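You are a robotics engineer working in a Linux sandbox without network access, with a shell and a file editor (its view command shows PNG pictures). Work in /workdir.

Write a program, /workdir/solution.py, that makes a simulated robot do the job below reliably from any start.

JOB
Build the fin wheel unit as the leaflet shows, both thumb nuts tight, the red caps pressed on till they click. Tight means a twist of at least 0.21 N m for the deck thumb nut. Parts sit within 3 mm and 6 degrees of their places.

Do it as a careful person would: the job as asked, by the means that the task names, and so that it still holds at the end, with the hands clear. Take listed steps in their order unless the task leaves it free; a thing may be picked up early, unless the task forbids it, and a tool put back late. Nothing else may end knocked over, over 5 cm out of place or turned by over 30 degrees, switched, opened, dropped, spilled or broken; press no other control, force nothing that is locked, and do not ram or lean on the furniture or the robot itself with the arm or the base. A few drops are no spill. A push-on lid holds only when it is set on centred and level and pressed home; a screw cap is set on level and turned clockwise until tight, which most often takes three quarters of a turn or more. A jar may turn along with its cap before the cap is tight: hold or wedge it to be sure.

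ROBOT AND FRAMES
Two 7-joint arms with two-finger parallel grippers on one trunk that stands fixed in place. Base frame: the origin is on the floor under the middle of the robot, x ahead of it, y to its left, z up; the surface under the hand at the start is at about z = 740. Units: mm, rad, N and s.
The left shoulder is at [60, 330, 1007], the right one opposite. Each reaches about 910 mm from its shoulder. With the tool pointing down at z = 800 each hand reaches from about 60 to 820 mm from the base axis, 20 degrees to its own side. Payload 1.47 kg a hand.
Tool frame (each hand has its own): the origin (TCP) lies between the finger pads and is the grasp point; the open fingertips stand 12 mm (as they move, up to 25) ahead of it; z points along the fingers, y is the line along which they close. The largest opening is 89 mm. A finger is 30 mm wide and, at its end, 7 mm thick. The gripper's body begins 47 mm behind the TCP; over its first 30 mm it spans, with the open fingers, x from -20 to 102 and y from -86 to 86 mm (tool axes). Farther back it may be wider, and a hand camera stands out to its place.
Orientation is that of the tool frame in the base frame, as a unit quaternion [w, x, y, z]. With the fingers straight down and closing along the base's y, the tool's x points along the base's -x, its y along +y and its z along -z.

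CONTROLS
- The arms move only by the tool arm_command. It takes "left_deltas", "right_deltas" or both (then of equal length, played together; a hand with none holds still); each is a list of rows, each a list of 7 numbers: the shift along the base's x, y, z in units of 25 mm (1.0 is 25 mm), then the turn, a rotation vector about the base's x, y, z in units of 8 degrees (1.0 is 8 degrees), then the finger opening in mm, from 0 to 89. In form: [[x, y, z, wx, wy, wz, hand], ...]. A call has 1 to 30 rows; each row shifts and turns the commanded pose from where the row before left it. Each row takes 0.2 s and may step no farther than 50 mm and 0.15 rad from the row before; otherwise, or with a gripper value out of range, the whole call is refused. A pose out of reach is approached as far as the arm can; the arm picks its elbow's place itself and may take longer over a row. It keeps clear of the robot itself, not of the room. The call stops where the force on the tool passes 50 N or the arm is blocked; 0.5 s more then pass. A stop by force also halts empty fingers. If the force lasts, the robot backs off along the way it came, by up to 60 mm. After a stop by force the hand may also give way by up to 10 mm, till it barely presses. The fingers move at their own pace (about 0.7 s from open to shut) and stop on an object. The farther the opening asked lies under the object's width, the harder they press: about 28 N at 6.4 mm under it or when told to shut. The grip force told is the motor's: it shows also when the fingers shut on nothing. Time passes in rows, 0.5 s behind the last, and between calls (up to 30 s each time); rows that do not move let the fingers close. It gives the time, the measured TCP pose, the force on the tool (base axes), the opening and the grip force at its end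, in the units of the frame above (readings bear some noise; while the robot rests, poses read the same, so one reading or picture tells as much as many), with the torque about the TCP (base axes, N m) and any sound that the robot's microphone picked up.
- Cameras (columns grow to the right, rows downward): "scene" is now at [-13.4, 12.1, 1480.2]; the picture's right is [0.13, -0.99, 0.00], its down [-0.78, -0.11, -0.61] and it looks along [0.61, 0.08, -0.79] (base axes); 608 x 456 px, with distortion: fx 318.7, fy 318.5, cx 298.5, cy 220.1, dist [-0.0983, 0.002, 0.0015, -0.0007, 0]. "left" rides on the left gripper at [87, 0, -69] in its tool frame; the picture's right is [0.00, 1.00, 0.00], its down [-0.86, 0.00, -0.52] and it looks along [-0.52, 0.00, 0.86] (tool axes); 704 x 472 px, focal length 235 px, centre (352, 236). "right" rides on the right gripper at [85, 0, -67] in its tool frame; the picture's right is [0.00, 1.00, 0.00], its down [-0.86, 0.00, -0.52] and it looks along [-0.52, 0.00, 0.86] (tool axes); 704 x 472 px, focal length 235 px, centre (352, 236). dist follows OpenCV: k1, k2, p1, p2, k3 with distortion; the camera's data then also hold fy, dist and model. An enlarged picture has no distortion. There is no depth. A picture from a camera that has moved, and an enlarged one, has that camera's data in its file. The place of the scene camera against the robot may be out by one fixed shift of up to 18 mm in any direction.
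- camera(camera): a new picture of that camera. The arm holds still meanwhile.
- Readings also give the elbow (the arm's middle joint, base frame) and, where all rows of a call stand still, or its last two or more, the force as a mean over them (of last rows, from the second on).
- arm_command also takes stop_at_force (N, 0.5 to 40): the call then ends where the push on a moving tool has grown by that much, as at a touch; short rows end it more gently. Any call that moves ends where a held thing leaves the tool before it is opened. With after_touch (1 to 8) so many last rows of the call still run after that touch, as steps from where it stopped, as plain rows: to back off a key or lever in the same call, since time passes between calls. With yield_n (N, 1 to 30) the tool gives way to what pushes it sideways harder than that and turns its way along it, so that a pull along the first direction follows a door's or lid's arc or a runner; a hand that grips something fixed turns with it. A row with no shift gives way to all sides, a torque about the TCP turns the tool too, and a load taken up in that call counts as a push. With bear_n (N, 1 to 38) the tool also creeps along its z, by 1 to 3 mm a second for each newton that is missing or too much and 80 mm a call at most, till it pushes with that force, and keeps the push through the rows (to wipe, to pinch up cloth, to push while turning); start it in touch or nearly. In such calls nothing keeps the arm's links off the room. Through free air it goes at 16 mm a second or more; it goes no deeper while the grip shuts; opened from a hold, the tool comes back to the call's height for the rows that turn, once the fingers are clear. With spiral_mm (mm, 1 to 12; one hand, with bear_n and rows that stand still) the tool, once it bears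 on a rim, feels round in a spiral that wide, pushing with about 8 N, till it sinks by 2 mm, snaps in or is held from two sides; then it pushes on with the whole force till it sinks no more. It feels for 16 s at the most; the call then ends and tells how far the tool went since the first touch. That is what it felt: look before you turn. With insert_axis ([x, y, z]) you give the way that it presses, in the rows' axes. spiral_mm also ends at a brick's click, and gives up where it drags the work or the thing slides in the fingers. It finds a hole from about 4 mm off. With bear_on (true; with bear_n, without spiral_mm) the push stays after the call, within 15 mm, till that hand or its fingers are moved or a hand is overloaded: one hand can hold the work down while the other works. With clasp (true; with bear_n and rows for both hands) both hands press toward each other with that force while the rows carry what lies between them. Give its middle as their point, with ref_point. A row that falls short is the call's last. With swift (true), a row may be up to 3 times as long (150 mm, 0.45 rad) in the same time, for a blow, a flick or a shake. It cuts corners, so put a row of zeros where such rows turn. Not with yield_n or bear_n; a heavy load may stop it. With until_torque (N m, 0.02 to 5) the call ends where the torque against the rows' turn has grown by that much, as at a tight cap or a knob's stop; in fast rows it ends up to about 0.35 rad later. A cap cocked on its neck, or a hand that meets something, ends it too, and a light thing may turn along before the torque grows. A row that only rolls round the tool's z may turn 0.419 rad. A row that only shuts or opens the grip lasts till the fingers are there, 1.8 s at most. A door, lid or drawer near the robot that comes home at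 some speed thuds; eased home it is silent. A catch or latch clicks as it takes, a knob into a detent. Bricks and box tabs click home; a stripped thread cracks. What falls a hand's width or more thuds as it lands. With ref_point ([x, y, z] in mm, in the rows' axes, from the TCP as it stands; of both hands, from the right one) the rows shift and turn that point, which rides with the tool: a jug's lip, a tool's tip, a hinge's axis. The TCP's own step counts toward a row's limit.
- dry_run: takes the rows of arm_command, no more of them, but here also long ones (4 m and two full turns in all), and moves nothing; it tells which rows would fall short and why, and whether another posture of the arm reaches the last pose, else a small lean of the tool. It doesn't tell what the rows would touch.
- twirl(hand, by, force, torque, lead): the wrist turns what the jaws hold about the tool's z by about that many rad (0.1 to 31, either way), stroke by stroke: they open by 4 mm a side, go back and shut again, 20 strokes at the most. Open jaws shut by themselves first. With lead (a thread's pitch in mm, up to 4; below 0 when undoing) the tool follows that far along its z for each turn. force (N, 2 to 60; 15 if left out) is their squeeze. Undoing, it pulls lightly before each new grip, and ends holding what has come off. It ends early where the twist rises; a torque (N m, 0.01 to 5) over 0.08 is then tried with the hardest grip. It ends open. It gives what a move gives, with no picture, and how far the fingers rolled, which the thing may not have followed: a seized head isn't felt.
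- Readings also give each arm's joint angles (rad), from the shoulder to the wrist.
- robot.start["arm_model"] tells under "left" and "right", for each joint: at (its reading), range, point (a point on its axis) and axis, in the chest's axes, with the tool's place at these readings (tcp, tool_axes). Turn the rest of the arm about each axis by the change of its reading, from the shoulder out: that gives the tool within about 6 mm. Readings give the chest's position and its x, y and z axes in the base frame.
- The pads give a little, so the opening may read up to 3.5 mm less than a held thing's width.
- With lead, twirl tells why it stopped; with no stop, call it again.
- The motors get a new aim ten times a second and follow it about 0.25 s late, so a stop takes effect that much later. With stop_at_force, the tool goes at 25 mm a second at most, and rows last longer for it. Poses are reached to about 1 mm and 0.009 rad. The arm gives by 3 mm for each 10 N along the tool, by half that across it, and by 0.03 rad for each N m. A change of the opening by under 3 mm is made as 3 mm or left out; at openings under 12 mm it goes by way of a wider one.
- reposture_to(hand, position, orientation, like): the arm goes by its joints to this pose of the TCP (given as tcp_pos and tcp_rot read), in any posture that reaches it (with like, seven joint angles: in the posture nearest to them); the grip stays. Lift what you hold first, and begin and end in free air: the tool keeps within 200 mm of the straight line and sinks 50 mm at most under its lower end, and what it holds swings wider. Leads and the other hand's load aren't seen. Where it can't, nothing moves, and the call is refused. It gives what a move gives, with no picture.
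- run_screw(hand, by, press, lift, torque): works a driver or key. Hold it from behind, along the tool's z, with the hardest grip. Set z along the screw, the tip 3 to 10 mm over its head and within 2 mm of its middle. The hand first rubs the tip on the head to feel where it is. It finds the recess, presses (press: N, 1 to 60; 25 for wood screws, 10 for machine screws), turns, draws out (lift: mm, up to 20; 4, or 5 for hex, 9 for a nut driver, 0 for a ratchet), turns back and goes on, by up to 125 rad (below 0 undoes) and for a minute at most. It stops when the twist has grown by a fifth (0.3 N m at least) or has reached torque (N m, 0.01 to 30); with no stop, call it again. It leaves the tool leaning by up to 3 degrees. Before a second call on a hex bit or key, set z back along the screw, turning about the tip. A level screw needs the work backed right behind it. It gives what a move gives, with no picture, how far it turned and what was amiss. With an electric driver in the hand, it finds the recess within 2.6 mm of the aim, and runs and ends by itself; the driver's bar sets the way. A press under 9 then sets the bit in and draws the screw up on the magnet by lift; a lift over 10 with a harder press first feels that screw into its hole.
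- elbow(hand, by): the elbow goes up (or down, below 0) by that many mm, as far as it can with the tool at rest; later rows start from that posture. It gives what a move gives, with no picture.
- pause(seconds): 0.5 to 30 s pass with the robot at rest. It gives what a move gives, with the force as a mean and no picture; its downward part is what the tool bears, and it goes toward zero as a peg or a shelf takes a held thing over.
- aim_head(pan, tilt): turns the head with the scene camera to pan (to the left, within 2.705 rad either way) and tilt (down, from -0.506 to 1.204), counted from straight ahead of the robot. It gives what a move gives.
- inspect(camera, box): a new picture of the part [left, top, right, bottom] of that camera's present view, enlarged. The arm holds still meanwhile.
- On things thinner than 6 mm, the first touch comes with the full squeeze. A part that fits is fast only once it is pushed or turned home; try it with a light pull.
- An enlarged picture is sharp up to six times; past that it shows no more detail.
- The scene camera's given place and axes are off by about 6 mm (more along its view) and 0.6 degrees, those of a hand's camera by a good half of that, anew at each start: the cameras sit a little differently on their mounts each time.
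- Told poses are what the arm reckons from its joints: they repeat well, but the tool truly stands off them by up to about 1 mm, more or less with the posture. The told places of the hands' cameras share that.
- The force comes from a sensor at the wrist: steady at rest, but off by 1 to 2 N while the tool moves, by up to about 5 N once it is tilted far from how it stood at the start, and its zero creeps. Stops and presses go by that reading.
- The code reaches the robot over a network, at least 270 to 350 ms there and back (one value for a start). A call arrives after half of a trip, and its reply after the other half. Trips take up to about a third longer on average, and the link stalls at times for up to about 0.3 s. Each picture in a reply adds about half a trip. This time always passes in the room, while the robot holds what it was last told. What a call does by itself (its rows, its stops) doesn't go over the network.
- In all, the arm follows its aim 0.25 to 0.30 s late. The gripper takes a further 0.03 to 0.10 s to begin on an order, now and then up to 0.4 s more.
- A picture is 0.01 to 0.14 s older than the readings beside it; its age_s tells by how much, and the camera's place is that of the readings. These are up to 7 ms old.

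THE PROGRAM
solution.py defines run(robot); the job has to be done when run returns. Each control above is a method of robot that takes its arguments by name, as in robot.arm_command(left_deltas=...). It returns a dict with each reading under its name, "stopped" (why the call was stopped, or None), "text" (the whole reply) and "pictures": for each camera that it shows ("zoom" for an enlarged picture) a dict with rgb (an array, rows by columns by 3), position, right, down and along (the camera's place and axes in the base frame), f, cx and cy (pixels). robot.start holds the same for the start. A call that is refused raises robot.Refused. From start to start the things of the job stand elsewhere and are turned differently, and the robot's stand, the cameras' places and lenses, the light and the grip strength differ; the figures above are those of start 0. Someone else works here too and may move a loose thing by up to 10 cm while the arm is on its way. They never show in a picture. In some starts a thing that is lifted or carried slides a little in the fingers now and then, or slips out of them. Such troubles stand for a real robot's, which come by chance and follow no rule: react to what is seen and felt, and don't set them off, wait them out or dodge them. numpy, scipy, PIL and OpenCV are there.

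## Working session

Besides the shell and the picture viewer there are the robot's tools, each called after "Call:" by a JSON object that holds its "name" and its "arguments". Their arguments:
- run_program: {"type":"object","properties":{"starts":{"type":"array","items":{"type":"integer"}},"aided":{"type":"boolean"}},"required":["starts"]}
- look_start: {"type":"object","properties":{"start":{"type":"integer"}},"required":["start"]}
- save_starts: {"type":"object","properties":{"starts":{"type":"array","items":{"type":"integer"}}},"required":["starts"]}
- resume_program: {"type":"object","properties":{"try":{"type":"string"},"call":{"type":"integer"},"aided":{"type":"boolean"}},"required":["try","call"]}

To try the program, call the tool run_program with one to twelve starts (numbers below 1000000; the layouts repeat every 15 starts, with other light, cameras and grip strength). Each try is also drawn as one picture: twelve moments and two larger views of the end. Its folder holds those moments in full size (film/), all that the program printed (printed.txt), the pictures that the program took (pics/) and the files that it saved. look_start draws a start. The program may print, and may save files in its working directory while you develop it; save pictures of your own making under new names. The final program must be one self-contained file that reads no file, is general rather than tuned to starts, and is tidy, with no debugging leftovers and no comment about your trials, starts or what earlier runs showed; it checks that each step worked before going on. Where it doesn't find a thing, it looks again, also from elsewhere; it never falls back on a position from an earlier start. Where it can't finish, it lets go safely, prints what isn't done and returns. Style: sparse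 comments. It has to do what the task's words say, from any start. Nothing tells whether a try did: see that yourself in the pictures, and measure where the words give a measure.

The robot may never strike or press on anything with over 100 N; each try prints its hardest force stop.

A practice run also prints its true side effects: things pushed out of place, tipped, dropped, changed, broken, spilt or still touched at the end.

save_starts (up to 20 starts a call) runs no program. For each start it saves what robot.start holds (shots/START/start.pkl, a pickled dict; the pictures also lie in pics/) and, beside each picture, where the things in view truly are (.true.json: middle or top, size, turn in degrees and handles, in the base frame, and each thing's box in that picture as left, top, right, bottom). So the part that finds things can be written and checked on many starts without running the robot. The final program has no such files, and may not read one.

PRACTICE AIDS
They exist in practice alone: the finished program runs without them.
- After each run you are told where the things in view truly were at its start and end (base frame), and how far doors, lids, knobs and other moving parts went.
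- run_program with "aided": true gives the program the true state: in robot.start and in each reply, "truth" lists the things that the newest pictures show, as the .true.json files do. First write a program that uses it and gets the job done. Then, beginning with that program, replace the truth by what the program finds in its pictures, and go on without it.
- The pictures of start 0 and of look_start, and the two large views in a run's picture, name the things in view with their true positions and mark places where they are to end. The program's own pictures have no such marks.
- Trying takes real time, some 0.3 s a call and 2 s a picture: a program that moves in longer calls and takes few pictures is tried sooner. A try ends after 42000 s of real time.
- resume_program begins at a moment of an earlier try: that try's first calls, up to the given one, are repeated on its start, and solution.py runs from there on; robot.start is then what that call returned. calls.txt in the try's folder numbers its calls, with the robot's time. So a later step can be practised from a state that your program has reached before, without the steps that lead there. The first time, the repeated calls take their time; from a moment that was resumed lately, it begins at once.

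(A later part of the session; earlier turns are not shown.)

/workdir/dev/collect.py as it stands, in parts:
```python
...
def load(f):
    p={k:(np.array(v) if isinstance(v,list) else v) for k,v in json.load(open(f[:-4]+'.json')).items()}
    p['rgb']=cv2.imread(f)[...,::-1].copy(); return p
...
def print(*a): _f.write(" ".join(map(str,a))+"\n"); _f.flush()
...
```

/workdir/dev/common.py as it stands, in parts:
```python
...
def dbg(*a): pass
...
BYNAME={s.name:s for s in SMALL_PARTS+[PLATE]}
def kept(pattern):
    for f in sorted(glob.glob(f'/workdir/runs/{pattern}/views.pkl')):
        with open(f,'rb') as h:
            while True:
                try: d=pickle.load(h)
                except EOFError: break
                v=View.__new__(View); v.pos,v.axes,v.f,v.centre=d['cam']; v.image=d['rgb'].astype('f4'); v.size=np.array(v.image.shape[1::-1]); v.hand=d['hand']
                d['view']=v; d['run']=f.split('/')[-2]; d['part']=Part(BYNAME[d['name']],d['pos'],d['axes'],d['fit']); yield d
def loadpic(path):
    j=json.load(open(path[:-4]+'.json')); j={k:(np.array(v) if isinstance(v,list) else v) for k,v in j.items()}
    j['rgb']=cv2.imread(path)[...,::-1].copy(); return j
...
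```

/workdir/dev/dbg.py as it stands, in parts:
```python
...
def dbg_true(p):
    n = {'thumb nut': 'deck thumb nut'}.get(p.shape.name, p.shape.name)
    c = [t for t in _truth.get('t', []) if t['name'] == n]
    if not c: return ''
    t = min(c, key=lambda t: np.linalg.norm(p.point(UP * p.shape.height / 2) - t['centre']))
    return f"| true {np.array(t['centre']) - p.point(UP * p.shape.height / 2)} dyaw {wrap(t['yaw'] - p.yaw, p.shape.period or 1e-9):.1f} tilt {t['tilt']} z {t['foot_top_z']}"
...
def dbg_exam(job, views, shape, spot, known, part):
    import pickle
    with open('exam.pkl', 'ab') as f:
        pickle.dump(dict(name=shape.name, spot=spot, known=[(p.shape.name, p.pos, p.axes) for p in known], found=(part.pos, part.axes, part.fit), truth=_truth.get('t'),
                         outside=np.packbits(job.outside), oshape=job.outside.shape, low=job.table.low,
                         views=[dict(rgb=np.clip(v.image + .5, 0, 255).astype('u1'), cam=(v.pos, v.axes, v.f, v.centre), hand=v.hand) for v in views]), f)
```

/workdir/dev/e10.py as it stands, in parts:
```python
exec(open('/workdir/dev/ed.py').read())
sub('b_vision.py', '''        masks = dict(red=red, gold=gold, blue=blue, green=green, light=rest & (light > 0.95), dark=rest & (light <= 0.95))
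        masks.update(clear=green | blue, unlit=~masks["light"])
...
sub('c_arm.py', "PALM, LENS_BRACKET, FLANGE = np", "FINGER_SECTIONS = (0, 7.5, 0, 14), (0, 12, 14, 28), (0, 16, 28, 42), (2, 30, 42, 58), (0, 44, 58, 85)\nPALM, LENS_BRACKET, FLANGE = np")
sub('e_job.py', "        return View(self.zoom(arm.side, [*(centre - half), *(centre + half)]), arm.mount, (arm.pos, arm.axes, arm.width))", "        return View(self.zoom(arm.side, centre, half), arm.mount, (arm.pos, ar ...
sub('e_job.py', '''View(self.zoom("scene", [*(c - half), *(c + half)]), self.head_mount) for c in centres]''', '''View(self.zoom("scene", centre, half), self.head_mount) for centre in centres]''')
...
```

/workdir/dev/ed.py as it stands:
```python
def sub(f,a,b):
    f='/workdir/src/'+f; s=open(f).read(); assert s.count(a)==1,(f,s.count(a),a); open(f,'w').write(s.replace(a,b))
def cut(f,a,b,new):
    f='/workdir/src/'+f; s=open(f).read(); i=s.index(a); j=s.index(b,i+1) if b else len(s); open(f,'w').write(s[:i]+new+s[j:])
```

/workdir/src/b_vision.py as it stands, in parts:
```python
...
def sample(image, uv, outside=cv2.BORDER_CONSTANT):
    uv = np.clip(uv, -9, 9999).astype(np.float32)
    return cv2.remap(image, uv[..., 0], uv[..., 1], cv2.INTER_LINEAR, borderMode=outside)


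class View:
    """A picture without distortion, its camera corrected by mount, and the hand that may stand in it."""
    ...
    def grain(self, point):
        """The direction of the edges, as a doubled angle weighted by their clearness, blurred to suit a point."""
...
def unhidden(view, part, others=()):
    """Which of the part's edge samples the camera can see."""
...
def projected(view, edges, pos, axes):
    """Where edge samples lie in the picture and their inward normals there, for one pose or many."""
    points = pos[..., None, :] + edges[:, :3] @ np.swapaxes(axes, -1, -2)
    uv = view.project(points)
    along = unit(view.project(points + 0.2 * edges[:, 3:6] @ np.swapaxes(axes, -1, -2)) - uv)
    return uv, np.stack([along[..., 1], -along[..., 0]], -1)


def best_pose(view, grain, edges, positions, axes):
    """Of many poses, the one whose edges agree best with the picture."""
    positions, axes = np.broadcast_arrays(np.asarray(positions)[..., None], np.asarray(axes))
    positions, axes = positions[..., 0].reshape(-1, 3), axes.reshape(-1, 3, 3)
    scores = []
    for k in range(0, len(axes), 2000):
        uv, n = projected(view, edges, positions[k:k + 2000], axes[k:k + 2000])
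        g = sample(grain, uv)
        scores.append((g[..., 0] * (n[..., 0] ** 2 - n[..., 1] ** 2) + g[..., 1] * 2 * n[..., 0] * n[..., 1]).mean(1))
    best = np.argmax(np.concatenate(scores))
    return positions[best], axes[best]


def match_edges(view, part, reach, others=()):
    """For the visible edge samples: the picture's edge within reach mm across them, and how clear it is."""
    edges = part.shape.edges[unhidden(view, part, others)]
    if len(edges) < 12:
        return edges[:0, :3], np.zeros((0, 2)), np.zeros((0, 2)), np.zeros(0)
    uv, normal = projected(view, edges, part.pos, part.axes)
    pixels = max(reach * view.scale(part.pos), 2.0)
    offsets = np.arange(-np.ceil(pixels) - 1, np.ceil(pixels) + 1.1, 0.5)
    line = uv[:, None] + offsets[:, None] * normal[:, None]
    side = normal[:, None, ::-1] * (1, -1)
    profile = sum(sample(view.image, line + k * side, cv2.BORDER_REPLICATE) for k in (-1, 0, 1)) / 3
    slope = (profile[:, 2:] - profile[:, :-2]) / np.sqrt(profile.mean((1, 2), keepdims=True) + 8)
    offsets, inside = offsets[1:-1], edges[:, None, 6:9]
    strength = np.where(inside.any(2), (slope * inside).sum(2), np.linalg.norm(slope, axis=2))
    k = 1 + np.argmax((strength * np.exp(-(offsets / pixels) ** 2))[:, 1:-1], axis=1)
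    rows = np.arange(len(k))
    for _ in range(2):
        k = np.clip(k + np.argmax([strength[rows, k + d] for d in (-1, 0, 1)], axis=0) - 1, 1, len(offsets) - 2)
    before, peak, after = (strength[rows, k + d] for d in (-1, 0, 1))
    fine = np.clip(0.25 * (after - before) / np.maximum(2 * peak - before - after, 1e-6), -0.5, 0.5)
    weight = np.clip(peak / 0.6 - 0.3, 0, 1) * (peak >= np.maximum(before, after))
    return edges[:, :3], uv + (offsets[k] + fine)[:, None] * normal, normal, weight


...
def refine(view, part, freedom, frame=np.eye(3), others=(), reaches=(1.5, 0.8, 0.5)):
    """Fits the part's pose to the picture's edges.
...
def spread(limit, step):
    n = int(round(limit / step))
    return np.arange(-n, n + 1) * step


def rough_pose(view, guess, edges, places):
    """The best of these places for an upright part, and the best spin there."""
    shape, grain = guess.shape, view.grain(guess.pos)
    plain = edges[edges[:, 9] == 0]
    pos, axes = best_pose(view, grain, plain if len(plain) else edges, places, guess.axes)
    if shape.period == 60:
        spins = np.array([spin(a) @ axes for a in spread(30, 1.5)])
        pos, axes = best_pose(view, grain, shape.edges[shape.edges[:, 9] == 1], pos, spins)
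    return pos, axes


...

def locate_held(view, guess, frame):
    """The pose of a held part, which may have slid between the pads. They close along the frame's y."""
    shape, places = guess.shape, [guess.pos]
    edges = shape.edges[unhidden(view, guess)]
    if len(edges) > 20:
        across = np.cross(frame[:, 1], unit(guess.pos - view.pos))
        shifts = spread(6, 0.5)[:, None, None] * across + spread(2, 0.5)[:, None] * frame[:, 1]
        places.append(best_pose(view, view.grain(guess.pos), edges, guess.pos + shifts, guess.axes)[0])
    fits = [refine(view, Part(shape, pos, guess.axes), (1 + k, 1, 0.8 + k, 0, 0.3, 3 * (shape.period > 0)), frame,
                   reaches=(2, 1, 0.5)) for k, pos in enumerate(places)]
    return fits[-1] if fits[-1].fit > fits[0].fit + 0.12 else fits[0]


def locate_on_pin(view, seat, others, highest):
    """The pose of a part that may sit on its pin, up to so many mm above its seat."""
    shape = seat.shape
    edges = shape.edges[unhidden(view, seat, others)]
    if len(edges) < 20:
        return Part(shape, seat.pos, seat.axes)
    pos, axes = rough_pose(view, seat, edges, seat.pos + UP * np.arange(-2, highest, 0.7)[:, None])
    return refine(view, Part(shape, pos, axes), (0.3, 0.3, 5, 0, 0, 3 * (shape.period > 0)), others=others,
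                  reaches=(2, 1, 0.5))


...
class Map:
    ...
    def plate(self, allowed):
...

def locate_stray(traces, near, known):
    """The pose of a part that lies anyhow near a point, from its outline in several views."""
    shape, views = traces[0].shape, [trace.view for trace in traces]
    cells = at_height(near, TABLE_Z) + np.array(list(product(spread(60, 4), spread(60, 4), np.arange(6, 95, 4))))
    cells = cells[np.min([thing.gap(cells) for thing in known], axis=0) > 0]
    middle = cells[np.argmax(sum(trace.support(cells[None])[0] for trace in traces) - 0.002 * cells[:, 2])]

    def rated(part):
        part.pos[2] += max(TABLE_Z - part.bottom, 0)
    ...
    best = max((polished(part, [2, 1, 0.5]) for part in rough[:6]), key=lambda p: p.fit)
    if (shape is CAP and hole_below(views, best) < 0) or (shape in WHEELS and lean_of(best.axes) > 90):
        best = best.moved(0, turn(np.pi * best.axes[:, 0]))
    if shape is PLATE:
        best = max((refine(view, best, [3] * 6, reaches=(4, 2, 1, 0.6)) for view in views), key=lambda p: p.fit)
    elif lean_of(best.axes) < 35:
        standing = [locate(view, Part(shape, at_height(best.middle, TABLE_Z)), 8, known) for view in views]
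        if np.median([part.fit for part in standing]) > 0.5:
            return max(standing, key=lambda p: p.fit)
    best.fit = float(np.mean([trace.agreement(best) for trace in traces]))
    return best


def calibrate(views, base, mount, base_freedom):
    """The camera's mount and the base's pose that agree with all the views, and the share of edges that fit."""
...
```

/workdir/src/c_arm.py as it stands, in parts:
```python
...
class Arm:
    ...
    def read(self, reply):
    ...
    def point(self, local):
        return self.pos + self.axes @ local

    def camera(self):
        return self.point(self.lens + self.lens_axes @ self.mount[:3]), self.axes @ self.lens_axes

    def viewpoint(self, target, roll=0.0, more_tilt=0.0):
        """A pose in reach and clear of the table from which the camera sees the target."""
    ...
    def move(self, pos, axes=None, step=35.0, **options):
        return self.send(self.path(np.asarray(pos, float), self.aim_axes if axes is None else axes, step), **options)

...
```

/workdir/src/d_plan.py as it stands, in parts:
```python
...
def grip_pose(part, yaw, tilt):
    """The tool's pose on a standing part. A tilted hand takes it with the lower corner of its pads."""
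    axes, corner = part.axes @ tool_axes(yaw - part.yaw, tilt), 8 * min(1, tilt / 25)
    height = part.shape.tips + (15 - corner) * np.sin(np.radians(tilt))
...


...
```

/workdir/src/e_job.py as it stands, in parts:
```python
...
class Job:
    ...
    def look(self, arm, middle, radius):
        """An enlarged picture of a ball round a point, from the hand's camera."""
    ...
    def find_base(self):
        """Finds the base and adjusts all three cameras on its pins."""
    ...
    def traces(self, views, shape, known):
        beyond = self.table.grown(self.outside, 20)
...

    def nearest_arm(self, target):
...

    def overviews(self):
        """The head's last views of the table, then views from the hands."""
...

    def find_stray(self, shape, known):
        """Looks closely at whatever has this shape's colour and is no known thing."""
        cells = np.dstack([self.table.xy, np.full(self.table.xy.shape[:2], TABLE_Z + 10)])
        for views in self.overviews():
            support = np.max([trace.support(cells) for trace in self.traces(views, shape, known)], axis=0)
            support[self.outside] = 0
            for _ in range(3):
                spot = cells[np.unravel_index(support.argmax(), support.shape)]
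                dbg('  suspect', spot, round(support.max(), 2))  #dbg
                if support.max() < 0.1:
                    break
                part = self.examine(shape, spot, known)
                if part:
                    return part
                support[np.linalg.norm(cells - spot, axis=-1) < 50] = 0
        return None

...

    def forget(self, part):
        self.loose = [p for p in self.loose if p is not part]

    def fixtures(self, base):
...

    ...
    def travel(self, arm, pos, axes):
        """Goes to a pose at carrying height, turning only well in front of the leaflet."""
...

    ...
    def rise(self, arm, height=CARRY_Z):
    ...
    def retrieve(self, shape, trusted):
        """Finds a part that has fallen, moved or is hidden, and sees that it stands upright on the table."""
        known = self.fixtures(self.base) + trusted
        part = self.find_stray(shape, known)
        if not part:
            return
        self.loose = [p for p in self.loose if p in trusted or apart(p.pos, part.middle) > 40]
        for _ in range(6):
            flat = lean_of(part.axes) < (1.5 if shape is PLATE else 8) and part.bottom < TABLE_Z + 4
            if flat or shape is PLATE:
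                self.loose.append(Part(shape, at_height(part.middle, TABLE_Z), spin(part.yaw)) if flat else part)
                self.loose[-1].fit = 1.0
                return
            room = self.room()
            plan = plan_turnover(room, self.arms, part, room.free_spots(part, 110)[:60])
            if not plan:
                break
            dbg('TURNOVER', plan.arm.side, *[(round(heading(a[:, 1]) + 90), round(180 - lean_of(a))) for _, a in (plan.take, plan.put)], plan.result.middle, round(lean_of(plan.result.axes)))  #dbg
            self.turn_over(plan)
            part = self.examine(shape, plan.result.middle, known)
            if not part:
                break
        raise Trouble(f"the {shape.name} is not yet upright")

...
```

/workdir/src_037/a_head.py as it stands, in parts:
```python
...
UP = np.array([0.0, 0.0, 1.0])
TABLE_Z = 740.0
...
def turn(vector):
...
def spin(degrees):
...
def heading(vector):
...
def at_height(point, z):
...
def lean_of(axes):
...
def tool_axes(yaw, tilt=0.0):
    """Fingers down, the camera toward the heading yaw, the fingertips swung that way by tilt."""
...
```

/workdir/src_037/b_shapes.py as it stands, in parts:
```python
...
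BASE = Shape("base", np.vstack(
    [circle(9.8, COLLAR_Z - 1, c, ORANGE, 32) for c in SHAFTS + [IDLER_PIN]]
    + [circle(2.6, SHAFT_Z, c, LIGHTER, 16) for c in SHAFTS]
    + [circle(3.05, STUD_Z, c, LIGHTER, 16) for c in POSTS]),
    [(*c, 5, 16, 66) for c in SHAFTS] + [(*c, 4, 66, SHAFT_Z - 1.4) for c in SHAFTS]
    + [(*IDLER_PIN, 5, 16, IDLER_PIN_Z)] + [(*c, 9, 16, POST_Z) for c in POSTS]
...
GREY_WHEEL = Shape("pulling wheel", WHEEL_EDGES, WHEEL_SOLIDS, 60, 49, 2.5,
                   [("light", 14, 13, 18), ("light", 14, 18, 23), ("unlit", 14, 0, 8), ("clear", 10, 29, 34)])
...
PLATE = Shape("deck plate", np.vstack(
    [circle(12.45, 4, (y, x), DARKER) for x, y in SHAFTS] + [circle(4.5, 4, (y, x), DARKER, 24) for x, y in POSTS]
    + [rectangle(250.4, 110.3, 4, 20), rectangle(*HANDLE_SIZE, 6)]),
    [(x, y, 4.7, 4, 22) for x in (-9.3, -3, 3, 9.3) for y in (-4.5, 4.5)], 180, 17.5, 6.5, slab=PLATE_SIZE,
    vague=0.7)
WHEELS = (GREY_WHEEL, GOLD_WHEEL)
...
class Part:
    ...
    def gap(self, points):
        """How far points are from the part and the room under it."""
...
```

```bash
cd /workdir && grep "^cal" runs/038_start1011/dbg.txt; cat > dev/t25.py <<'EOF'
exec(open('/workdir/dev/common.py').read())
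NM={'thumb nut':'deck thumb nut'}
def held2(view, guess, frame):
    shape, places = guess.shape, [guess.pos]
    edges = shape.edges[unhidden(view, guess)]
    if len(edges) > 20:
        shifts = np.array(list(product(spread(1, 1), spread(1.5, 0.5), np.arange(-11, 2, 0.5)))) @ frame.T
        places.append(best_pose(view, view.grain(guess.pos), edges, guess.pos + shifts, guess.axes)[0] )
        places[-1]=at_height(guess.pos,places[-1][2])
    fits = [refine(view, Part(shape, pos, guess.axes), (1, 1, 0.8 + 2*k, 0, 0.3, 3 * (shape.period > 0)), frame,
                   reaches=(2, 1, 0.5)) for k, pos in enumerate(places)]
    return fits
data=[]
for d in kept('0[23]*'):
    if d['tag']!='held' or not d['truth']: continue
    g=d['part']; c=[t for t in d['truth'] if t['name']==NM.get(d['name'],d['name'])]
    if not c: continue
    t=min(c,key=lambda t:np.linalg.norm(g.middle-t['centre']))
    data.append((d['run'],d['view'],g,np.array(t['centre'])))
import re
m=[l for l in open('/workdir/runs/038_start1011/dbg.txt') if l.startswith('cal right')][-1]
mount=np.array(re.findall(r'\[(.*?)\]',m)[0].split(),float); print(mount)
pickle.dump([(r,(v.pos,v.axes,v.f,v.centre,v.image.astype('u1'),v.hand),(g.shape.name,g.pos,g.axes),t) for r,v,g,t in data],open('/tmp/held.pkl','wb'))
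for run,v,g,t in data:
    pos,axes,w=v.hand; fr=spin(heading(axes[:,1])+90)
    off=(t-g.middle)@fr
    old=locate_held(v,g,fr); new=held2(v,g,fr)
    if off[2]<-2 or (new[-1].pos-g.pos)[2]<-2 or np.linalg.norm(old.pos-g.pos)>2.5:
        print(run,g.shape.name[:7],'slide',off,'old',(old.pos-g.pos)@fr,'%.2f'%old.fit,'new',*[('%s %.2f'%((n.pos-g.pos)@fr,n.fit)) for n in new])
EOF
python3 dev/t25.py
```

```text
cal left [ 1.32 -0.48 -1.42 -0.    0.    0.  ] [674.64   0.69 740.37] -0.24 4
cal right [ 2.89 -2.03 -8.1   0.   -0.   -0.  ] [673.9   -1.53 739.64] -0.03 4
[ 2.89 -2.03 -8.1   0.   -0.   -0.  ]
022_start16 wheel c slide [-2.76 -0.51 -2.35] old [-2.19  0.   -3.18] 0.84 new [-1.98  0.1  -2.1 ] 0.70 [-2.2  -0.   -3.27] 0.84
022_start19 deck pl slide [-2.14  0.1  -3.  ] old [-0.94  0.56 -2.16] 0.66 new [-0.94  0.56 -2.16] 0.66 [-0.47  0.73 -2.54] 0.70
022_start20 idler g slide [0.42 0.22 0.8 ] old [1.07 0.32 2.47] 0.59 new [-0.    0.32  0.54] 0.35 [0.79 0.32 1.93] 0.52
027_start11 wheel c slide [-0.81 -1.05 -0.  ] old [-1.35 -0.69 -2.  ] 0.52 new [-0.77 -0.13 -1.18] 0.31 [-1.39 -0.56 -2.03] 0.55
027_start11 wheel c slide [ 0.91 -0.71 -0.28] old [-0.78 -0.63 -0.18] 0.30 new [-0.78 -0.63 -0.18] 0.30 [ 0.15 -0.71 -5.37] 0.56
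027_start18 idler g slide [ 0.63  0.21 -0.61] old [ 0.8   0.51 -0.45] 0.53 new [ 0.8   0.51 -0.45] 0.53 [ 0.12  0.5  -2.  ] 0.51
027_start19 pulling slide [-1.5  -0.24 -4.7 ] old [ 0.62 -0.42 -1.87] 0.40 new [ 0.62 -0.42 -1.87] 0.40 [-0.84 -0.62 -4.65] 0.74
027_start19 wheel c slide [-1.14 -0.38 -3.5 ] old [ 1.04 -0.43 -3.47] 0.37 new [ 0.12  0.36 -0.14] 0.06 [ 0.49 -0.16 -4.2 ] 0.39
027_start19 wheel c slide [ 0.42 -1.9   0.69] old [ 0.56 -1.11 -0.08] 0.41 new [ 0.56 -1.11 -0.08] 0.41 [ 1.24 -1.02 -4.23] 0.52
027_start8 thumb n slide [-0.16 -0.75 -2.2 ] old [ 0.91 -0.42 -0.81] 0.98 new [ 0.91 -0.42 -0.81] 0.98 [ 0.69 -0.42 -0.98] 0.99
027_start8 pulling slide [-1.63 -1.45 -2.3 ] old [-1.21 -0.93 -1.74] 0.91 new [-1.21 -0.93 -1.74] 0.91 [-1.36 -0.92 -1.9 ] 0.92
031_start21 drive g slide [-0.4  -0.26 -4.2 ] old [ 0.79 -1.56 -3.48] 0.68 new [ 0.62 -0.93 -0.36] 0.25 [-0.11 -1.48 -4.34] 0.83
031_start7 thumb n slide [ 1.37  1.82 -0.  ] old [ 0.09 -0.83  5.06] 0.86 new [ 0.2  -0.86  1.24] 0.59 [ 0.08 -0.83  5.28] 0.87
031_start8 deck pl slide [ 0.45 -0.21 -4.8 ] old [ 1.61 -0.4  -4.13] 0.87 new [ 1.37 -0.6  -1.05] 0.34 [ 1.19 -0.5  -4.24] 0.89
031_start8 pulling slide [-0.87  0.24 -7.2 ] old [-0.7   0.27 -7.11] 0.79 new [-0.02 -0.59  0.02] 0.09 [-0.8   0.25 -7.25] 0.79
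036_start10 deck pl slide [ 1.78  0.43 -0.5 ] old [2.29 1.46 0.45] 0.84 new [1.22 1.22 0.61] 0.55 [ 1.22  1.01 -0.24] 0.60
036_start10 pulling slide [ 2.2 -0.1 -5.6] old [ 0.69 -0.3  -4.63] 0.79 new [ 0.02 -0.14 -0.5 ] 0.18 [ 0.62 -0.3  -4.7 ] 0.79
036_start19 wheel c slide [ 0.04 -0.86 -0.48] old [ 0.02 -0.23 -0.13] 0.34 new [ 0.02 -0.23 -0.13] 0.34 [ 0.77 -0.18 -4.61] 0.50
038_start1011 deck pl slide [ 0.3  -0.56 -3.2 ] old [ 1.04 -0.58 -2.31] 0.86 new [ 0.86 -0.68 -0.72] 0.61 [ 0.95 -0.57 -2.33] 0.88
038_start1012 thumb n slide [-0.28 -0.52 -0.34] old [ 0.17 -0.61  4.7 ] 0.80 new [ 0.11 -0.64  2.55] 0.45 [ 0.1  -0.58  5.4 ] 0.93
```

```bash
cd /workdir && cat dev/x_flip.py; cat dev/ed.py; cat dev/exam.py; grep -n -A12 "STEP 6\|STEP 7" runs/038_start1012/dbg.txt | grep -E "STEP|held|push" | cut -c1-170; grep -E "SHORT|OFF" runs/038_start1012/dbg.txt | head
```

```text
def knock(job, part, t0, t1):
    """takes an upright part and lays it down turned by t1 - t0"""
    room = job.room()
    grip = plan_grip(room, job.arms, part, part, (t0,), False)
    if not grip: return None
    job.hover(grip); job.sight_part(grip.arm, part, 11)
    job.take(grip); arm = grip.arm
    job.rise(arm)
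    held, arm.held = arm.held, None
    room = job.room()
    for spot, roll in product(room.free_spots(part, 110)[:60], (40, -40, 0, 80, -80)):
        axes = tool_axes(arm.bearing(spot.pos) + roll, t1)
        p = held.carried_by(Part(None, np.zeros(3), axes))
        low = min(p.bottom, (hand_points(part.shape.grip) @ axes.T)[:, 2].min())
        pos = at_height(spot.pos - p.middle, TABLE_Z - low + 2)
        if room.reaches(arm, pos, axes, 15) and room.clearance((pos + hand_points(part.shape.grip + 12) @ axes.T)[None])[0] > 10: break
    job.travel(arm, at_height(pos, CARRY_Z + 50), axes)
    arm.move(pos, axes, 6, stop_at_force=5)
    arm.fingers(part.shape.grip + 12); job.rise(arm)
    return spot.pos


def run(robot):
    job = Job(robot)
    for arm in job.arms:
        arm.move([470, arm.sign * 380, 1000], tool_axes(arm.sign * 100))
    job.find_base(); job.survey()
    for shape, t0, t1 in FLIPS:
        for part in sorted((p for p in job.loose if p.shape is shape), key=lambda p: p.pos[0]):
            spot = knock(job, part, t0, t1)
            if spot is not None: break
        else: continue
        dbg('KNOCKED', shape.name, spot)
        for k in range(3):
            try:
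                before = list(job.loose); job.survey()
                trusted = [p for p in job.loose if any(p.shape is b.shape and apart(p.pos, b.pos) < 12 for b in before)]
                job.retrieve(shape, trusted); break
            except Trouble as t:
                dbg('RETRY', t)
                for arm in job.arms: job.rise(arm)
FLIPS = [(CAP, 48, -35), (NUT, 48, -35), (GEAR, 48, -35), (IDLER, 58, -35), (GOLD_WHEEL, 52, -35), (GREY_WHEEL, 52, -35)]
def sub(f,a,b):
    f='/workdir/src/'+f; s=open(f).read(); assert s.count(a)==1,(f,s.count(a),a); open(f,'w').write(s.replace(a,b))
def cut(f,a,b,new):
    f='/workdir/src/'+f; s=open(f).read(); i=s.index(a); j=s.index(b,i+1) if b else len(s); open(f,'w').write(s[:i]+new+s[j:])
exec(open('/workdir/dev/common.py').read())
E=list(exams(sys.argv[1])); ks=eval(sys.argv[2]) if len(sys.argv)>2 else range(len(E))
rows=[]
for k in ks:
    d=E[k]; t=time.time()
    out=d['beyond']; bey=lambda p: np.any([out(p+o) for o in ([0,0,0],[-20,0,0],[20,0,0])],axis=0)
    p=locate_stray([Trace(v,d['shape'],d['known'],bey) for v in d['views']],d['spot'],d['known'])
    n={'thumb nut':'deck thumb nut'}.get(d['name'],d['name']); c=[x for x in d['truth'] if x['name']==n]
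    tr=min(c,key=lambda x:np.linalg.norm(p.middle-x['centre'])) if c else dict(centre=[0,0,0],tilt=-1)
    print(k,d['name'],'fit %.2f lean %d/%d'%(p.fit,lean_of(p.axes),tr['tilt']),np.round(p.middle-tr['centre']),'to',round(heading(p.axes[:,2])),'%.0fs'%(time.time()-t), round(hole_below(d['views'],p),2) if d['shape'] is CAP else '')
    rows+=[outline_im(v,p,d['shape'].radius+16,200) for v in d['views']]
sheet(rows,9,'/workdir/dev/o.png')
64:STEP 6 thumb nut right 48 24 8 -6.2 [500. -60. 740.]
67-  held [ 0.17 -0.6   4.8 ] 0.3 0.85 27.9 | true [-0.41 -0.17 -5.14] dyaw -0.0 tilt 0 z [832.0, 862.0]
70:STEP 6 thumb nut right 0 32 -4 -3.3 None
73-  held [ 0.77 -0.87  0.79] 0.2 0.97 27.9 | true [-0.59  0.12 -0.99] dyaw 0.0 tilt 1 z [831.0, 862.0]
75-  push 0 8.4 [-0.21  0.39] [ 0.1 -0.5  0.7]
88:STEP 7 thumb nut right 24 0 32 -5.4 [500. -60. 740.]
91-  held [-0.03 -0.54  0.49] 0.3 0.84 27.6 | true [-1.06  0.64 -0.68] dyaw -0.0 tilt 0 z [831.0, 861.0]
94:STEP 7 thumb nut right 0 32 -20 -2.5 None
97-  held [ 0.26 -0.29  0.13] 0.2 1.0 27.6 | true [-1.39  0.05 -0.83] dyaw 0.0 tilt 0 z [831.0, 861.0]
99-  push 0 7.4 [0.15 0.3 ] [-0.2 -0.2  0.8]
```

```bash
cd /workdir && cat > dev/t26.py <<'EOF'
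exec(open('/workdir/dev/common.py').read())
R='/workdir/runs/037_start1011/pics/'
base=Part(BASE,np.array([675,0,740.]))
views=[View(loadpic(R+f'{n:03d}_zoom.png'),np.zeros(6)) for n in (28,31,33,36)]
mount,base,good=calibrate(views,base,np.zeros(6),(50,50,.7,10)); print(mount,base.pos,good); np.save('/tmp/mount1011.npy',mount)
s=loadpic(R+'000_right.png'); pos0=np.array([0,0,0.])
st=pickle.load(open('/workdir/shots/1011/start.pkl','rb')) if glob.glob('/workdir/shots/1011/start.pkl') else None
pic=loadpic(R+'452_zoom.png')
w,x,y,z=[-0.027, 0.96, 0.258, 0.103]; axes=Rotation.from_quat([x,y,z,w]).as_matrix()
pos=pic['position']-axes@[85,0,-67]; print(pos)
pos=np.array([696.6,42.5,pos[2]])
v=View(pic,mount,(pos,axes,48.8))
p=Part(GREY_WHEEL,np.zeros(3),spin(128)); gp,ga=grip_pose(p,30,12)
g=Part(GREY_WHEEL,pos-gp,spin(128)); fr=spin(30)
f=locate_held(v,g,fr); print('guess',g.pos,'found',(f.pos-g.pos)@fr,f.fit)
for dz in range(0,-10,-1):
    f=refine(v,Part(GREY_WHEEL,g.pos+UP*dz,g.axes),(1,1,2.8,0,.3,3),fr,reaches=(2,1,.5)); print(dz,(f.pos-g.pos)@fr,round(f.fit,2))
EOF
python3 dev/t26.py
```

```text
[ 3.   -2.05 -7.53  0.   -0.   -0.  ] [673.98  -1.48 739.04] 4
[699.45  43.78 861.32]
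guess [697.49  43.01 833.2 ] found [ 4.01 -0.58 -5.6 ] 0.5682302700314258
0 [-0.11 -0.31  0.  ] 0.1
-1 [ 0.35 -0.45 -0.09] 0.11
-2 [-0.08 -0.41 -1.12] 0.1
-3 [ 0.13 -0.6  -3.44] 0.16
-4 [-0.1  -0.76 -5.28] 0.14
-5 [ 0.45 -0.64 -6.21] 0.18
-6 [ 0.78 -0.45 -9.42] 0.78
-7 [ 0.96 -0.41 -9.28] 0.79
-8 [ 0.95 -0.41 -9.3 ] 0.79
-9 [ 0.95 -0.41 -9.29] 0.79
```

```bash
cd /workdir && cat > /tmp/e.py <<'EOF'
exec(open('/workdir/dev/ed.py').read())
cut('b_vision.py','def locate_held(','def locate_on_pin(','''def locate_held(view, guess, frame):
    """The pose of a held part, which may sit off centre or have slid down. The pads close along the frame's y."""
    shape, places = guess.shape, [guess.pos]
    edges = shape.edges[unhidden(view, guess)]
    if len(edges) > 20:
        grain = view.grain(guess.pos)
        for xs, zs in ((spread(3, 0.5), [0]), (spread(1, 1), np.arange(-12, 1, 0.5))):
            shifts = np.array(list(product(xs, spread(2, 0.5), zs))) @ frame.T
            places.append(best_pose(view, grain, edges, guess.pos + shifts, guess.axes)[0])
    still, *slid = (refine(view, Part(shape, pos, guess.axes), (1, 1, z, 0, 0.3, 3 * (shape.period > 0)), frame,
                           reaches=(2, 1, 0.5)) for pos, z in zip(places, (0.8, 0.8, 2.5)))
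    return max([still] + [p for p in slid if p.fit > 1.25 * still.fit + 0.08], key=lambda p: p.fit)


''')
EOF
python3 /tmp/e.py; cat > dev/t25.py <<'EOF'
exec(open('/workdir/dev/common.py').read())
E=[]
for run,(p,a,f,c,im,hand),(n,gp,ga),t in pickle.load(open('/tmp/held.pkl','rb')):
    v=View.__new__(View); v.pos,v.axes,v.f,v.centre,v.image,v.hand=p,a,f,c,im.astype('f4'),hand; v.size=np.array(im.shape[1::-1])
    g=Part(BYNAME[n],gp,ga)
    pos,axes,w=v.hand; fr=spin(heading(axes[:,1])+90)
    off=(t-g.middle)@fr
    new=locate_held(v,g,fr); E.append((t-new.middle)@fr)
    if off[2]<-2 or np.linalg.norm(new.pos-g.pos)>2.5:
        print(run,g.shape.name[:7],'slide',off,'new',(new.pos-g.pos)@fr,'%.2f'%new.fit)
print(np.mean(E,0),np.std(E,0))
EOF
python3 dev/t25.py; python3 dev/t26.py | sed -n 3p
```

```text
022_start16 wheel c slide [-2.76 -0.51 -2.35] new [-1.98  0.1  -2.1 ] 0.70
022_start19 deck pl slide [-2.14  0.1  -3.  ] new [-0.94  0.56 -2.16] 0.66
027_start11 wheel c slide [-0.81 -1.05 -0.  ] new [-1.54 -0.57 -2.21] 0.54
027_start11 wheel c slide [ 0.91 -0.71 -0.28] new [ 0.14 -0.74 -5.24] 0.56
027_start19 pulling slide [-1.5  -0.24 -4.7 ] new [-0.88 -0.62 -4.68] 0.73
027_start19 wheel c slide [-1.14 -0.38 -3.5 ] new [-0.14 -0.13 -4.9 ] 0.33
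027_start8 thumb n slide [-0.16 -0.75 -2.2 ] new [ 0.91 -0.42 -0.81] 0.98
027_start8 pulling slide [-1.63 -1.45 -2.3 ] new [-1.21 -0.93 -1.74] 0.91
031_start21 drive g slide [-0.4  -0.26 -4.2 ] new [-0.29 -1.51 -4.42] 0.75
031_start7 thumb n slide [ 1.37  1.82 -0.  ] new [ 0.08 -0.83  5.26] 0.88
031_start8 deck pl slide [ 0.45 -0.21 -4.8 ] new [ 1.37 -0.45 -4.27] 0.88
031_start8 pulling slide [-0.87  0.24 -7.2 ] new [-0.85  0.25 -7.29] 0.80
036_start10 deck pl slide [ 1.78  0.43 -0.5 ] new [2.43 1.32 0.53] 0.88
036_start10 pulling slide [ 2.2 -0.1 -5.6] new [ 0.62 -0.3  -4.7 ] 0.79
036_start19 wheel c slide [ 0.04 -0.86 -0.48] new [ 0.8  -0.19 -4.72] 0.50
038_start1011 deck pl slide [ 0.3  -0.56 -3.2 ] new [ 1.02 -0.59 -2.33] 0.86
038_start1012 thumb n slide [-0.28 -0.52 -0.34] new [ 0.14 -0.6   5.09] 0.91
[-0.16 -0.08 -0.09] [0.74 0.79 0.79]
guess [697.49  43.01 833.2 ] found [ 1.   -0.41 -9.24] 0.7883332700351549
```

```bash
cd /workdir && cat > /tmp/e.py <<'EOF'
exec(open('/workdir/dev/ed.py').read())
sub('b_vision.py','''    return max([still] + [p for p in slid if p.fit > 1.25 * still.fit + 0.08], key=lambda p: p.fit)
''','''    slid = [p for p in slid if p.fit > 1.25 * still.fit + 0.08 and p.pos[2] < guess.pos[2] + 2.5]
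    return max([still] + slid, key=lambda p: p.fit)
''')
cut('b_vision.py','def best_pose(','def match_edges(','''def edge_scores(view, grain, edges, positions, axes):
    """How well the edges agree with the picture, for each of many poses."""
    scores = []
    for k in range(0, len(axes), 2000):
        uv, n = projected(view, edges, positions[k:k + 2000], axes[k:k + 2000])
        g = sample(grain, uv)
        scores.append((g[..., 0] * (n[..., 0] ** 2 - n[..., 1] ** 2) + g[..., 1] * 2 * n[..., 0] * n[..., 1]).mean(1))
    return np.concatenate(scores)


def best_pose(view, grain, edges, positions, axes):
    """The best of all pairings of these positions and axes."""
    positions, axes = np.broadcast_arrays(np.asarray(positions)[..., None], np.asarray(axes))
    positions, axes = positions[..., 0].reshape(-1, 3), axes.reshape(-1, 3, 3)
    best = np.argmax(edge_scores(view, grain, edges, positions, axes))
    return positions[best], axes[best]


''')
sub('b_vision.py','''def locate_stray(traces''','''def search_edges(views, shape, top, span, known):
    """The pose of a part from its edges in several views, whatever it rests on.

    Its top face lies near top. span: how far off along x, y and z, and how many degrees it may lean.
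    """
    rng, edges = np.random.default_rng(0), shape.edges[::3]
    grains = [view.grain(top) for view in views]
    twins = [p.point(UP * shape.height) for p in known if p.shape.edges is shape.edges]
    limits = np.array([*span, span[3], 30.0])
    poses = rng.uniform(-limits, limits, (int(np.clip(np.prod(span) / 10, 5000, 200000)), 6))
    for scatter in (2, 2, 1.5, 1, 1, 0.6, 0.3, 0.2):
        angles, tops = np.radians(poses[:, 3:]), top + poses[:, :3]
        axes = turn(angles * (1, 1, 0)) @ turn(angles * (0, 0, 1))
        places = tops - shape.height * axes[:, :, 2]
        scores = sum(edge_scores(view, grain, edges, places, axes) for view, grain in zip(views, grains))
        for twin in twins:
            scores[np.linalg.norm(tops - twin, axis=1) < 9] = -1
        best = np.argsort(-scores)[:200]
        noise = rng.normal(0, scatter, (8000, 6)) * (1, 1, 1.5, 3, 3, 5)
        poses = np.vstack([poses[best], np.clip(poses[best].repeat(40, axis=0) + noise, -limits, limits)])
    part = Part(shape, places[best[0]], axes[best[0]])
    checks = [refine(view, part, (0.7, 0.7, 0.7, 1.5, 1.5, 3), others=known) for view in views]
    part.fit = float(np.median([check.fit for check in checks]))
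    return part


def locate_stray(traces''')
EOF
python3 /tmp/e.py; cat > dev/x_drop.py <<'EOF'


def run(robot):
    job = Job(robot)
    for arm in job.arms:
        job.rise(arm)
    for arm in job.arms:
        arm.move([470, arm.sign * 380, 1000], tool_axes(arm.sign * 100))
    job.find_base()
EOF
grep -n "" runs/038_start1011/calls.txt | tail -1; grep -n "STEP\|RETRY" runs/038_start1011/dbg.txt | cut -c1-100; awk '{print $1,$4}' runs/038_start1011/calls.txt | grep -E "twirl|aim_head" | tr '\n' ';'; python3 - <<'EOF'
import cv2,numpy as np
ns=[570,573,576,579,582,586,590,594,598,602,605,608]
ims=[cv2.resize((255*(cv2.imread(f'/workdir/runs/037_start1011/pics/{n}_zoom.png')/255.)**.6).astype('u1'),(470,315)) for n in ns]
cv2.imwrite('/workdir/dev/o.png',np.vstack([np.hstack(ims[i:i+3]) for i in range(0,12,3)]))
EOF
```

```text
647:647 1820.0 s arm_command
9:STEP 0 idler gear right 6 -12 60 -3.4 None
18:STEP 1 drive gear right 12 12 40 -4.2 None
27:STEP 2 drive gear right 6 8 16 -3.6 None
36:STEP 3 drive gear right 0 0 0 -4.1 None
45:STEP 4 drive gear right 12 4 16 -3.5 None
49:RETRY the drive gear slipped out
56:STEP 4 drive gear right 12 4 16 -3.5 None
66:STEP 5 deck plate left 0 4 -94 -3.6 None
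73:STEP 6 thumb nut right 0 0 36 -2.5 [540.   0. 740.]
79:STEP 6 thumb nut left 0 -36 16 -2.5 None
97:STEP 7 thumb nut left 12 0 -36 -5.3 [540.   0. 740.]
103:STEP 7 thumb nut right 0 36 -16 -2.5 None
120:STEP 8 pulling wheel right 12 52 -22 -4.1 None
130:STEP 9 pulling wheel right 0 12 -37 -3.9 None
140:STEP 10 sealing wheel right 0 40 -53 -3.8 None
150:STEP 11 sealing wheel left 24 -24 42 -6.5 None
161:STEP 12 wheel cap left 6 -20 -4 -4.6 None
171:STEP 13 wheel cap left 12 8 -40 -5.2 None
176:RETRY the wheel cap slipped out
195:STEP 13 wheel cap right 0 40 -16 -4.6 None
208:STEP 14 wheel cap left 12 8 -32 -5.1 None
218:STEP 15 wheel cap left 24 0 -32 -6.0 None
7 aim_head;31 aim_head;124 aim_head;211 twirl;213 twirl;215 twirl;217 twirl;219 twirl;307 twirl;309 twirl;311 twirl;493 aim_head;
```

View /workdir/dev/o.png

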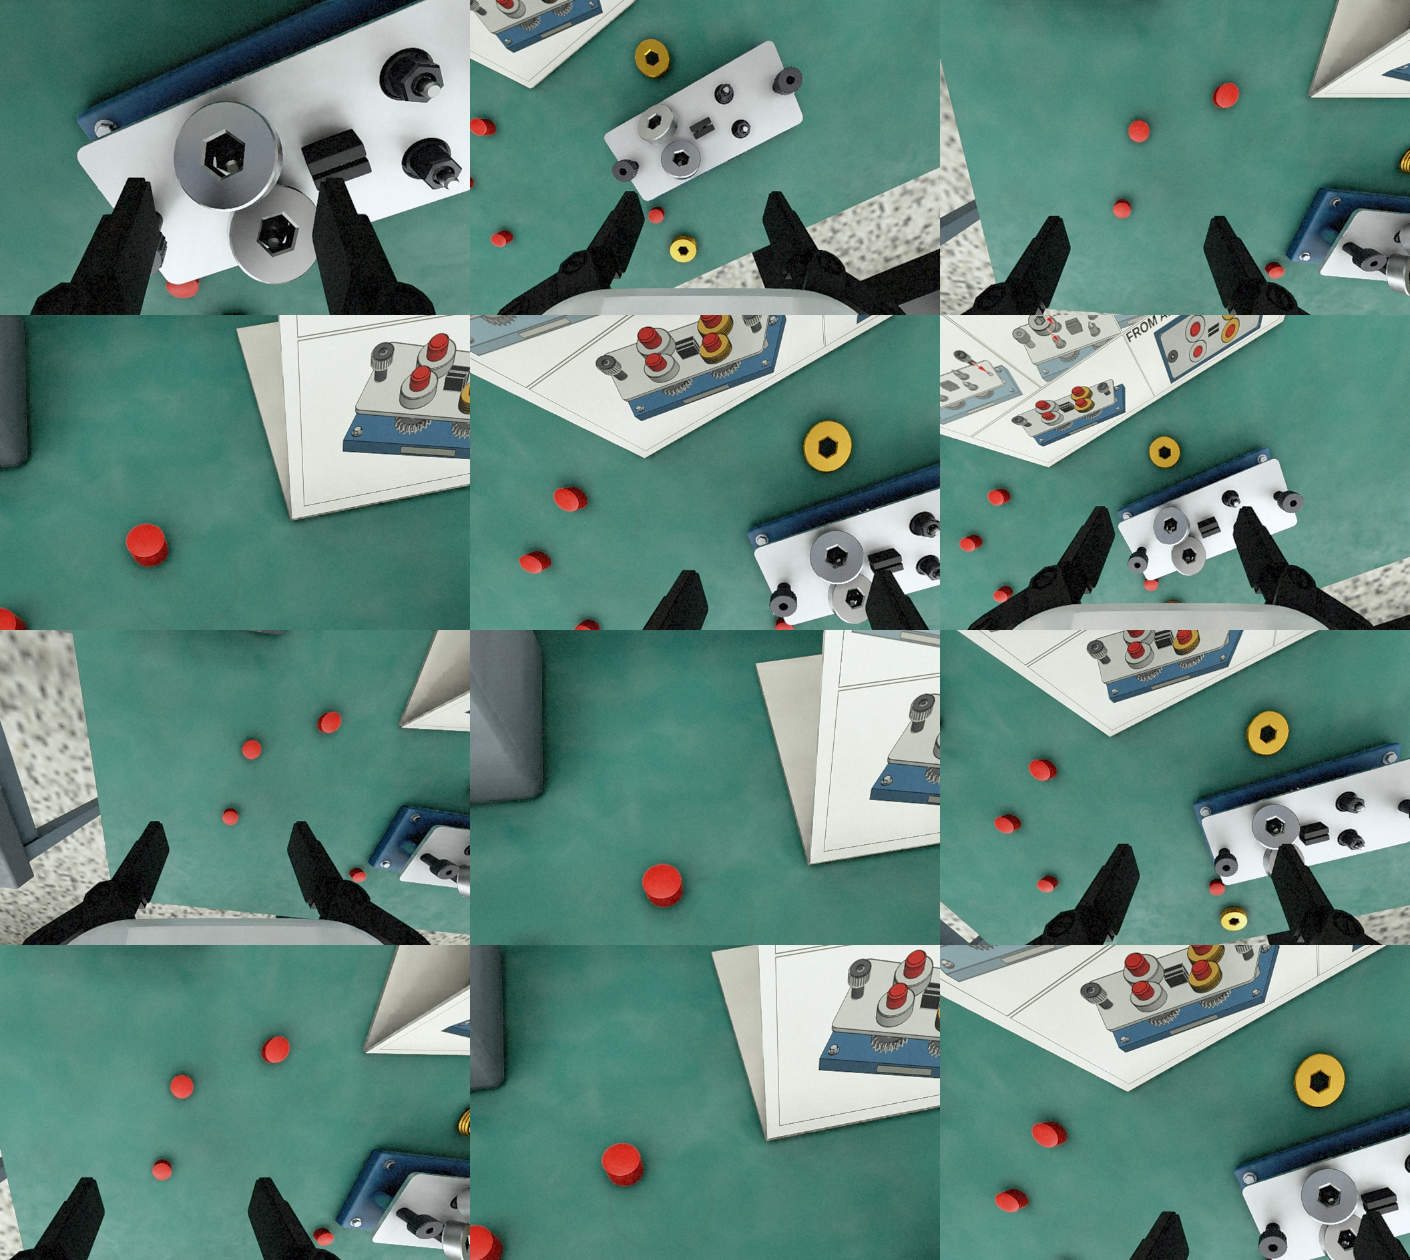

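```bash
cd /workdir && cat > /tmp/e.py <<'EOF'
exec(open('/workdir/dev/ed.py').read())
sub('b_vision.py','''            return max(standing, key=lambda p: p.fit)
''','''            return max(standing, key=lambda p: p.fit)
        perched = search_edges(views, shape, best.point(UP * shape.height), (7, 7, 7, 35), known)
        if perched.exact:
            return perched
''')
sub('b_vision.py','''    part.fit = float(np.median([check.fit for check in checks]))
''','''    part.fit = float(np.median([check.fit for check in checks]))
    part.exact = part.fit > 0.45
''')
sub('b_vision.py','spins = np.array([spin(a) @ axes for a in spread(30, 1.5)])','spins = np.array([axes @ spin(a) for a in spread(30, 1.5)])')
cut('e_job.py','    def find_stray(','    def forget(','''    def suspects(self, shape, known):
        """Spots that have this shape's colour and are no known thing. A wheel may not show on the plate."""
        cells = np.dstack([self.table.xy, np.full(self.table.xy.shape[:2], TABLE_Z + 10)])
        for k, views in enumerate(self.overviews()):
            support = np.max([trace.support(cells) for trace in self.traces(views, shape, known)], axis=0)
            support[self.outside] = 0
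            for _ in range(3):
                spot = cells[np.unravel_index(support.argmax(), support.shape)]
                dbg('  suspect', spot, round(support.max(), 2))  #dbg
                if support.max() < 0.1:
                    break
                yield spot
                support[np.linalg.norm(cells - spot, axis=-1) < 50] = 0
            if k == 0 and shape in WHEELS:
                yield from (self.base.point((0, y, 0)) for y in (60, -60))

    def examine(self, shape, spot, known):
        """Looks at a spot from three sides. Gives the part that lies there, or None."""
        arm, views = self.nearest_arm(spot), []
        on_unit = self.base.gap(at_height(spot, TABLE_Z)) < 10
        for x, y, tilt in ((-20, 170, 5), (90, 0, 0) if spot[0] < 680 else (-170, 0, 40), (-20, -170, 5)):
            self.travel(arm, *arm.viewpoint(np.array([min(spot[0] + x, 780), spot[1] + y, TABLE_Z + 50]), 0, tilt))
            views.append(self.look(arm, at_height(spot, TABLE_Z + 20 + 35 * on_unit), 60 + shape.radius))
        part = None
        if on_unit and shape in WHEELS:
            part = search_edges(views, shape, at_height(spot, TABLE_Z + 76), (70, 75, 16, 35), known)
            dbg('  by edges', part.middle, round(lean_of(part.axes)), round(part.fit, 2), dbg_true(part))  #dbg
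        if not (part and part.exact):
            part = locate_stray(self.traces(views, shape, known), spot, known)
        dbg('  examined', part.middle, 'lean', round(lean_of(part.axes)), 'to', round(heading(part.axes[:, 2])), round(part.bottom, 1), round(part.fit, 2), part.exact, dbg_true(part)); dbg_exam(self, views, shape, spot, known, part)  #dbg
        return part if part.fit > 0.28 else None

''')
sub('e_job.py','''        """Finds a part that has fallen, moved or is hidden, and sees that it stands upright on the table."""
        known = self.fixtures(self.base) + trusted
        part = self.find_stray(shape, known)
''','''        """Finds a part that has fallen, moved or is hidden, and sees that it stands upright."""
        known = self.fixtures(self.base) + trusted
        part = next(filter(None, (self.examine(shape, spot, known) for spot in self.suspects(shape, known))), None)
''')
sub('e_job.py','''            if flat or shape is PLATE:
                self.loose.append(Part(shape, at_height(part.middle, TABLE_Z), spin(part.yaw)) if flat else part)
                self.loose[-1].fit = 1.0
                return
''','''            if flat:
                self.loose.append(Part(shape, at_height(part.middle, TABLE_Z), spin(part.yaw), 1.0))
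                return
            if shape is PLATE or (part.exact and lean_of(part.axes) < 5):
                self.loose.append(Part(shape, part.pos, part.axes, 2.0))
                return
''')
EOF
python3 /tmp/e.py; cat > dev/x_drop.py <<'EOF'


def run(robot):
    s = robot.start
    print(list(s), list(s["pictures"]))
    s["pictures"] = {side: robot.camera(camera=side)["pictures"][side] for side in ("left", "right")}
    job = Job(robot)
    for arm in job.arms:
        job.rise(arm)
    for arm in job.arms:
        arm.move([470, arm.sign * 380, 1000], tool_axes(arm.sign * 100))
    truth = robot.camera(camera="scene")["truth"]
    print([(t["name"], t["centre"]) for t in truth])
EOF
python3 dev/build.py dev/x_drop.py; grep -A6 '^cal' runs/038_start1011/dbg.txt | head -3
```

```text
1773 lines
cal left [ 1.32 -0.48 -1.42 -0.    0.    0.  ] [674.64   0.69 740.37] -0.24 4
cal right [ 2.89 -2.03 -8.1   0.   -0.   -0.  ] [673.9   -1.53 739.64] -0.03 4
  parked left [0.133, -0.122, -0.796, 2.152, -0.098, 1.08, 0.086]
```

Call:
{"name": "resume_program", "arguments": {"try": "037_start1011", "call": 386, "aided": true}}

```text
start 1011: the program ran to its end; ended at 1279 s after 5 calls; force stops 0; side effects: none; picture: runs/040_start1011/film.png
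truly, at the start (base frame, mm): drive gear middle [582.0, 58.0, 763.0], turned -11.0 degrees; pulling wheel middle [558.0, -296.0, 747.0], turned -155.0 degrees; drive gear middle [439.0, -255.0, 763.0], turned -92.0 degrees; sealing wheel middle [498.0, 137.0, 747.0], turned -31.0 degrees; drive gear middle [785.0, -295.0, 763.0], turned -82.0 degrees; pulling wheel middle [444.0, 41.0, 747.0], turned 150.0 degrees; drive gear middle [672.0, -238.0, 763.0], turned -100.0 degrees; sealing wheel middle [797.0, 17.0, 747.0], turned -111.0 degrees; idler gear middle [609.0, -435.0, 751.0], turned -32.0 degrees; deck plate middle [662.0, 268.0, 751.0], turned 4.0 degrees; wheel cap middle [792.0, 408.0, 747.0], turned -9.0 degrees; wheel cap middle [581.0, 145.0, 747.0], turned -4.0 degrees; wheel cap middle [675.0, 422.0, 747.0], turned 129.0 degrees; wheel cap middle [844.0, 309.0, 747.0], turned 84.0 degrees; deck thumb nut middle [594.0, -113.0, 755.0], turned -68.0 degrees; deck thumb nut middle [468.0, -338.0, 755.0], turned -26.0 degrees
truly, at the end (base frame, mm): drive gear middle [650.0, 45.0, 783.0], turned -11.0 degrees; pulling wheel middle [558.0, -296.0, 747.0], turned -155.0 degrees; drive gear middle [700.0, 45.0, 783.0], turned -52.0 degrees; sealing wheel middle [498.0, 137.0, 747.0], turned -31.0 degrees; drive gear middle [650.0, -45.0, 783.0], turned -66.0 degrees; pulling wheel middle [444.0, 41.0, 747.0], turned 150.0 degrees; drive gear middle [700.0, -45.0, 783.0], turned -84.0 degrees; sealing wheel middle [797.0, 17.0, 747.0], turned -111.0 degrees; deck plate middle [675.0, 0.0, 796.0], turned -90.0 degrees; wheel cap middle [792.0, 408.0, 747.0], turned -9.0 degrees; wheel cap middle [581.0, 145.0, 747.0], turned -4.0 degrees; wheel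 cap middle [675.0, 422.0, 747.0], turned 129.0 degrees; wheel cap middle [844.0, 309.0, 747.0], turned 84.0 degrees; deck thumb nut middle [675.0, -110.0, 805.0], turned -38.0 degrees; deck thumb nut middle [675.0, 110.0, 805.0], turned 14.0 degrees
['stopped', 'text', 'time', 'left_tcp_pos', 'left_tcp_rot', 'left_ft_force', 'left_ft_torque', 'left_gripper_width', 'left_gripper_force', 'left_joint angles', 'left_elbow', 'right_tcp_pos', 'right_tcp_rot', 'right_ft_force', 'right_ft_torque', 'right_gripper_width', 'right_gripper_force', 'right_joint angles', 'right_elbow', 'chest position', 'chest axes', 'head pan, tilt', '2.10 times; it has an f, cx and cy of its own', 'truth', 'pictures', 'arm_model'] ['zoom']
[('drive gear', [650.0, 45.0, 783.0]), ('pulling wheel', [558.0, -296.0, 747.0]), ('drive gear', [700.0, 45.0, 783.0]), ('sealing wheel', [498.0, 137.0, 747.0]), ('drive gear', [650.0, -45.0, 783.0]), ('pulling wheel', [444.0, 41.0, 747.0]), ('drive gear', [700.0, -45.0, 783.0]), ('sealing wheel', [797.0, 17.0, 747.0]), ('deck plate', [675.0, 0.0, 796.0]), ('wheel cap', [792.0, 408.0, 747.0]), ('wheel cap', [581.0, 145.0, 747.0]), ('wheel cap', [675.0, 422.0, 747.0]), ('wheel cap', [844.0, 309.0, 747.0]), ('deck thumb nut', [675.0, -110.0, 805.0]), ('deck thumb nut', [675.0, 110.0, 805.0])]
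```

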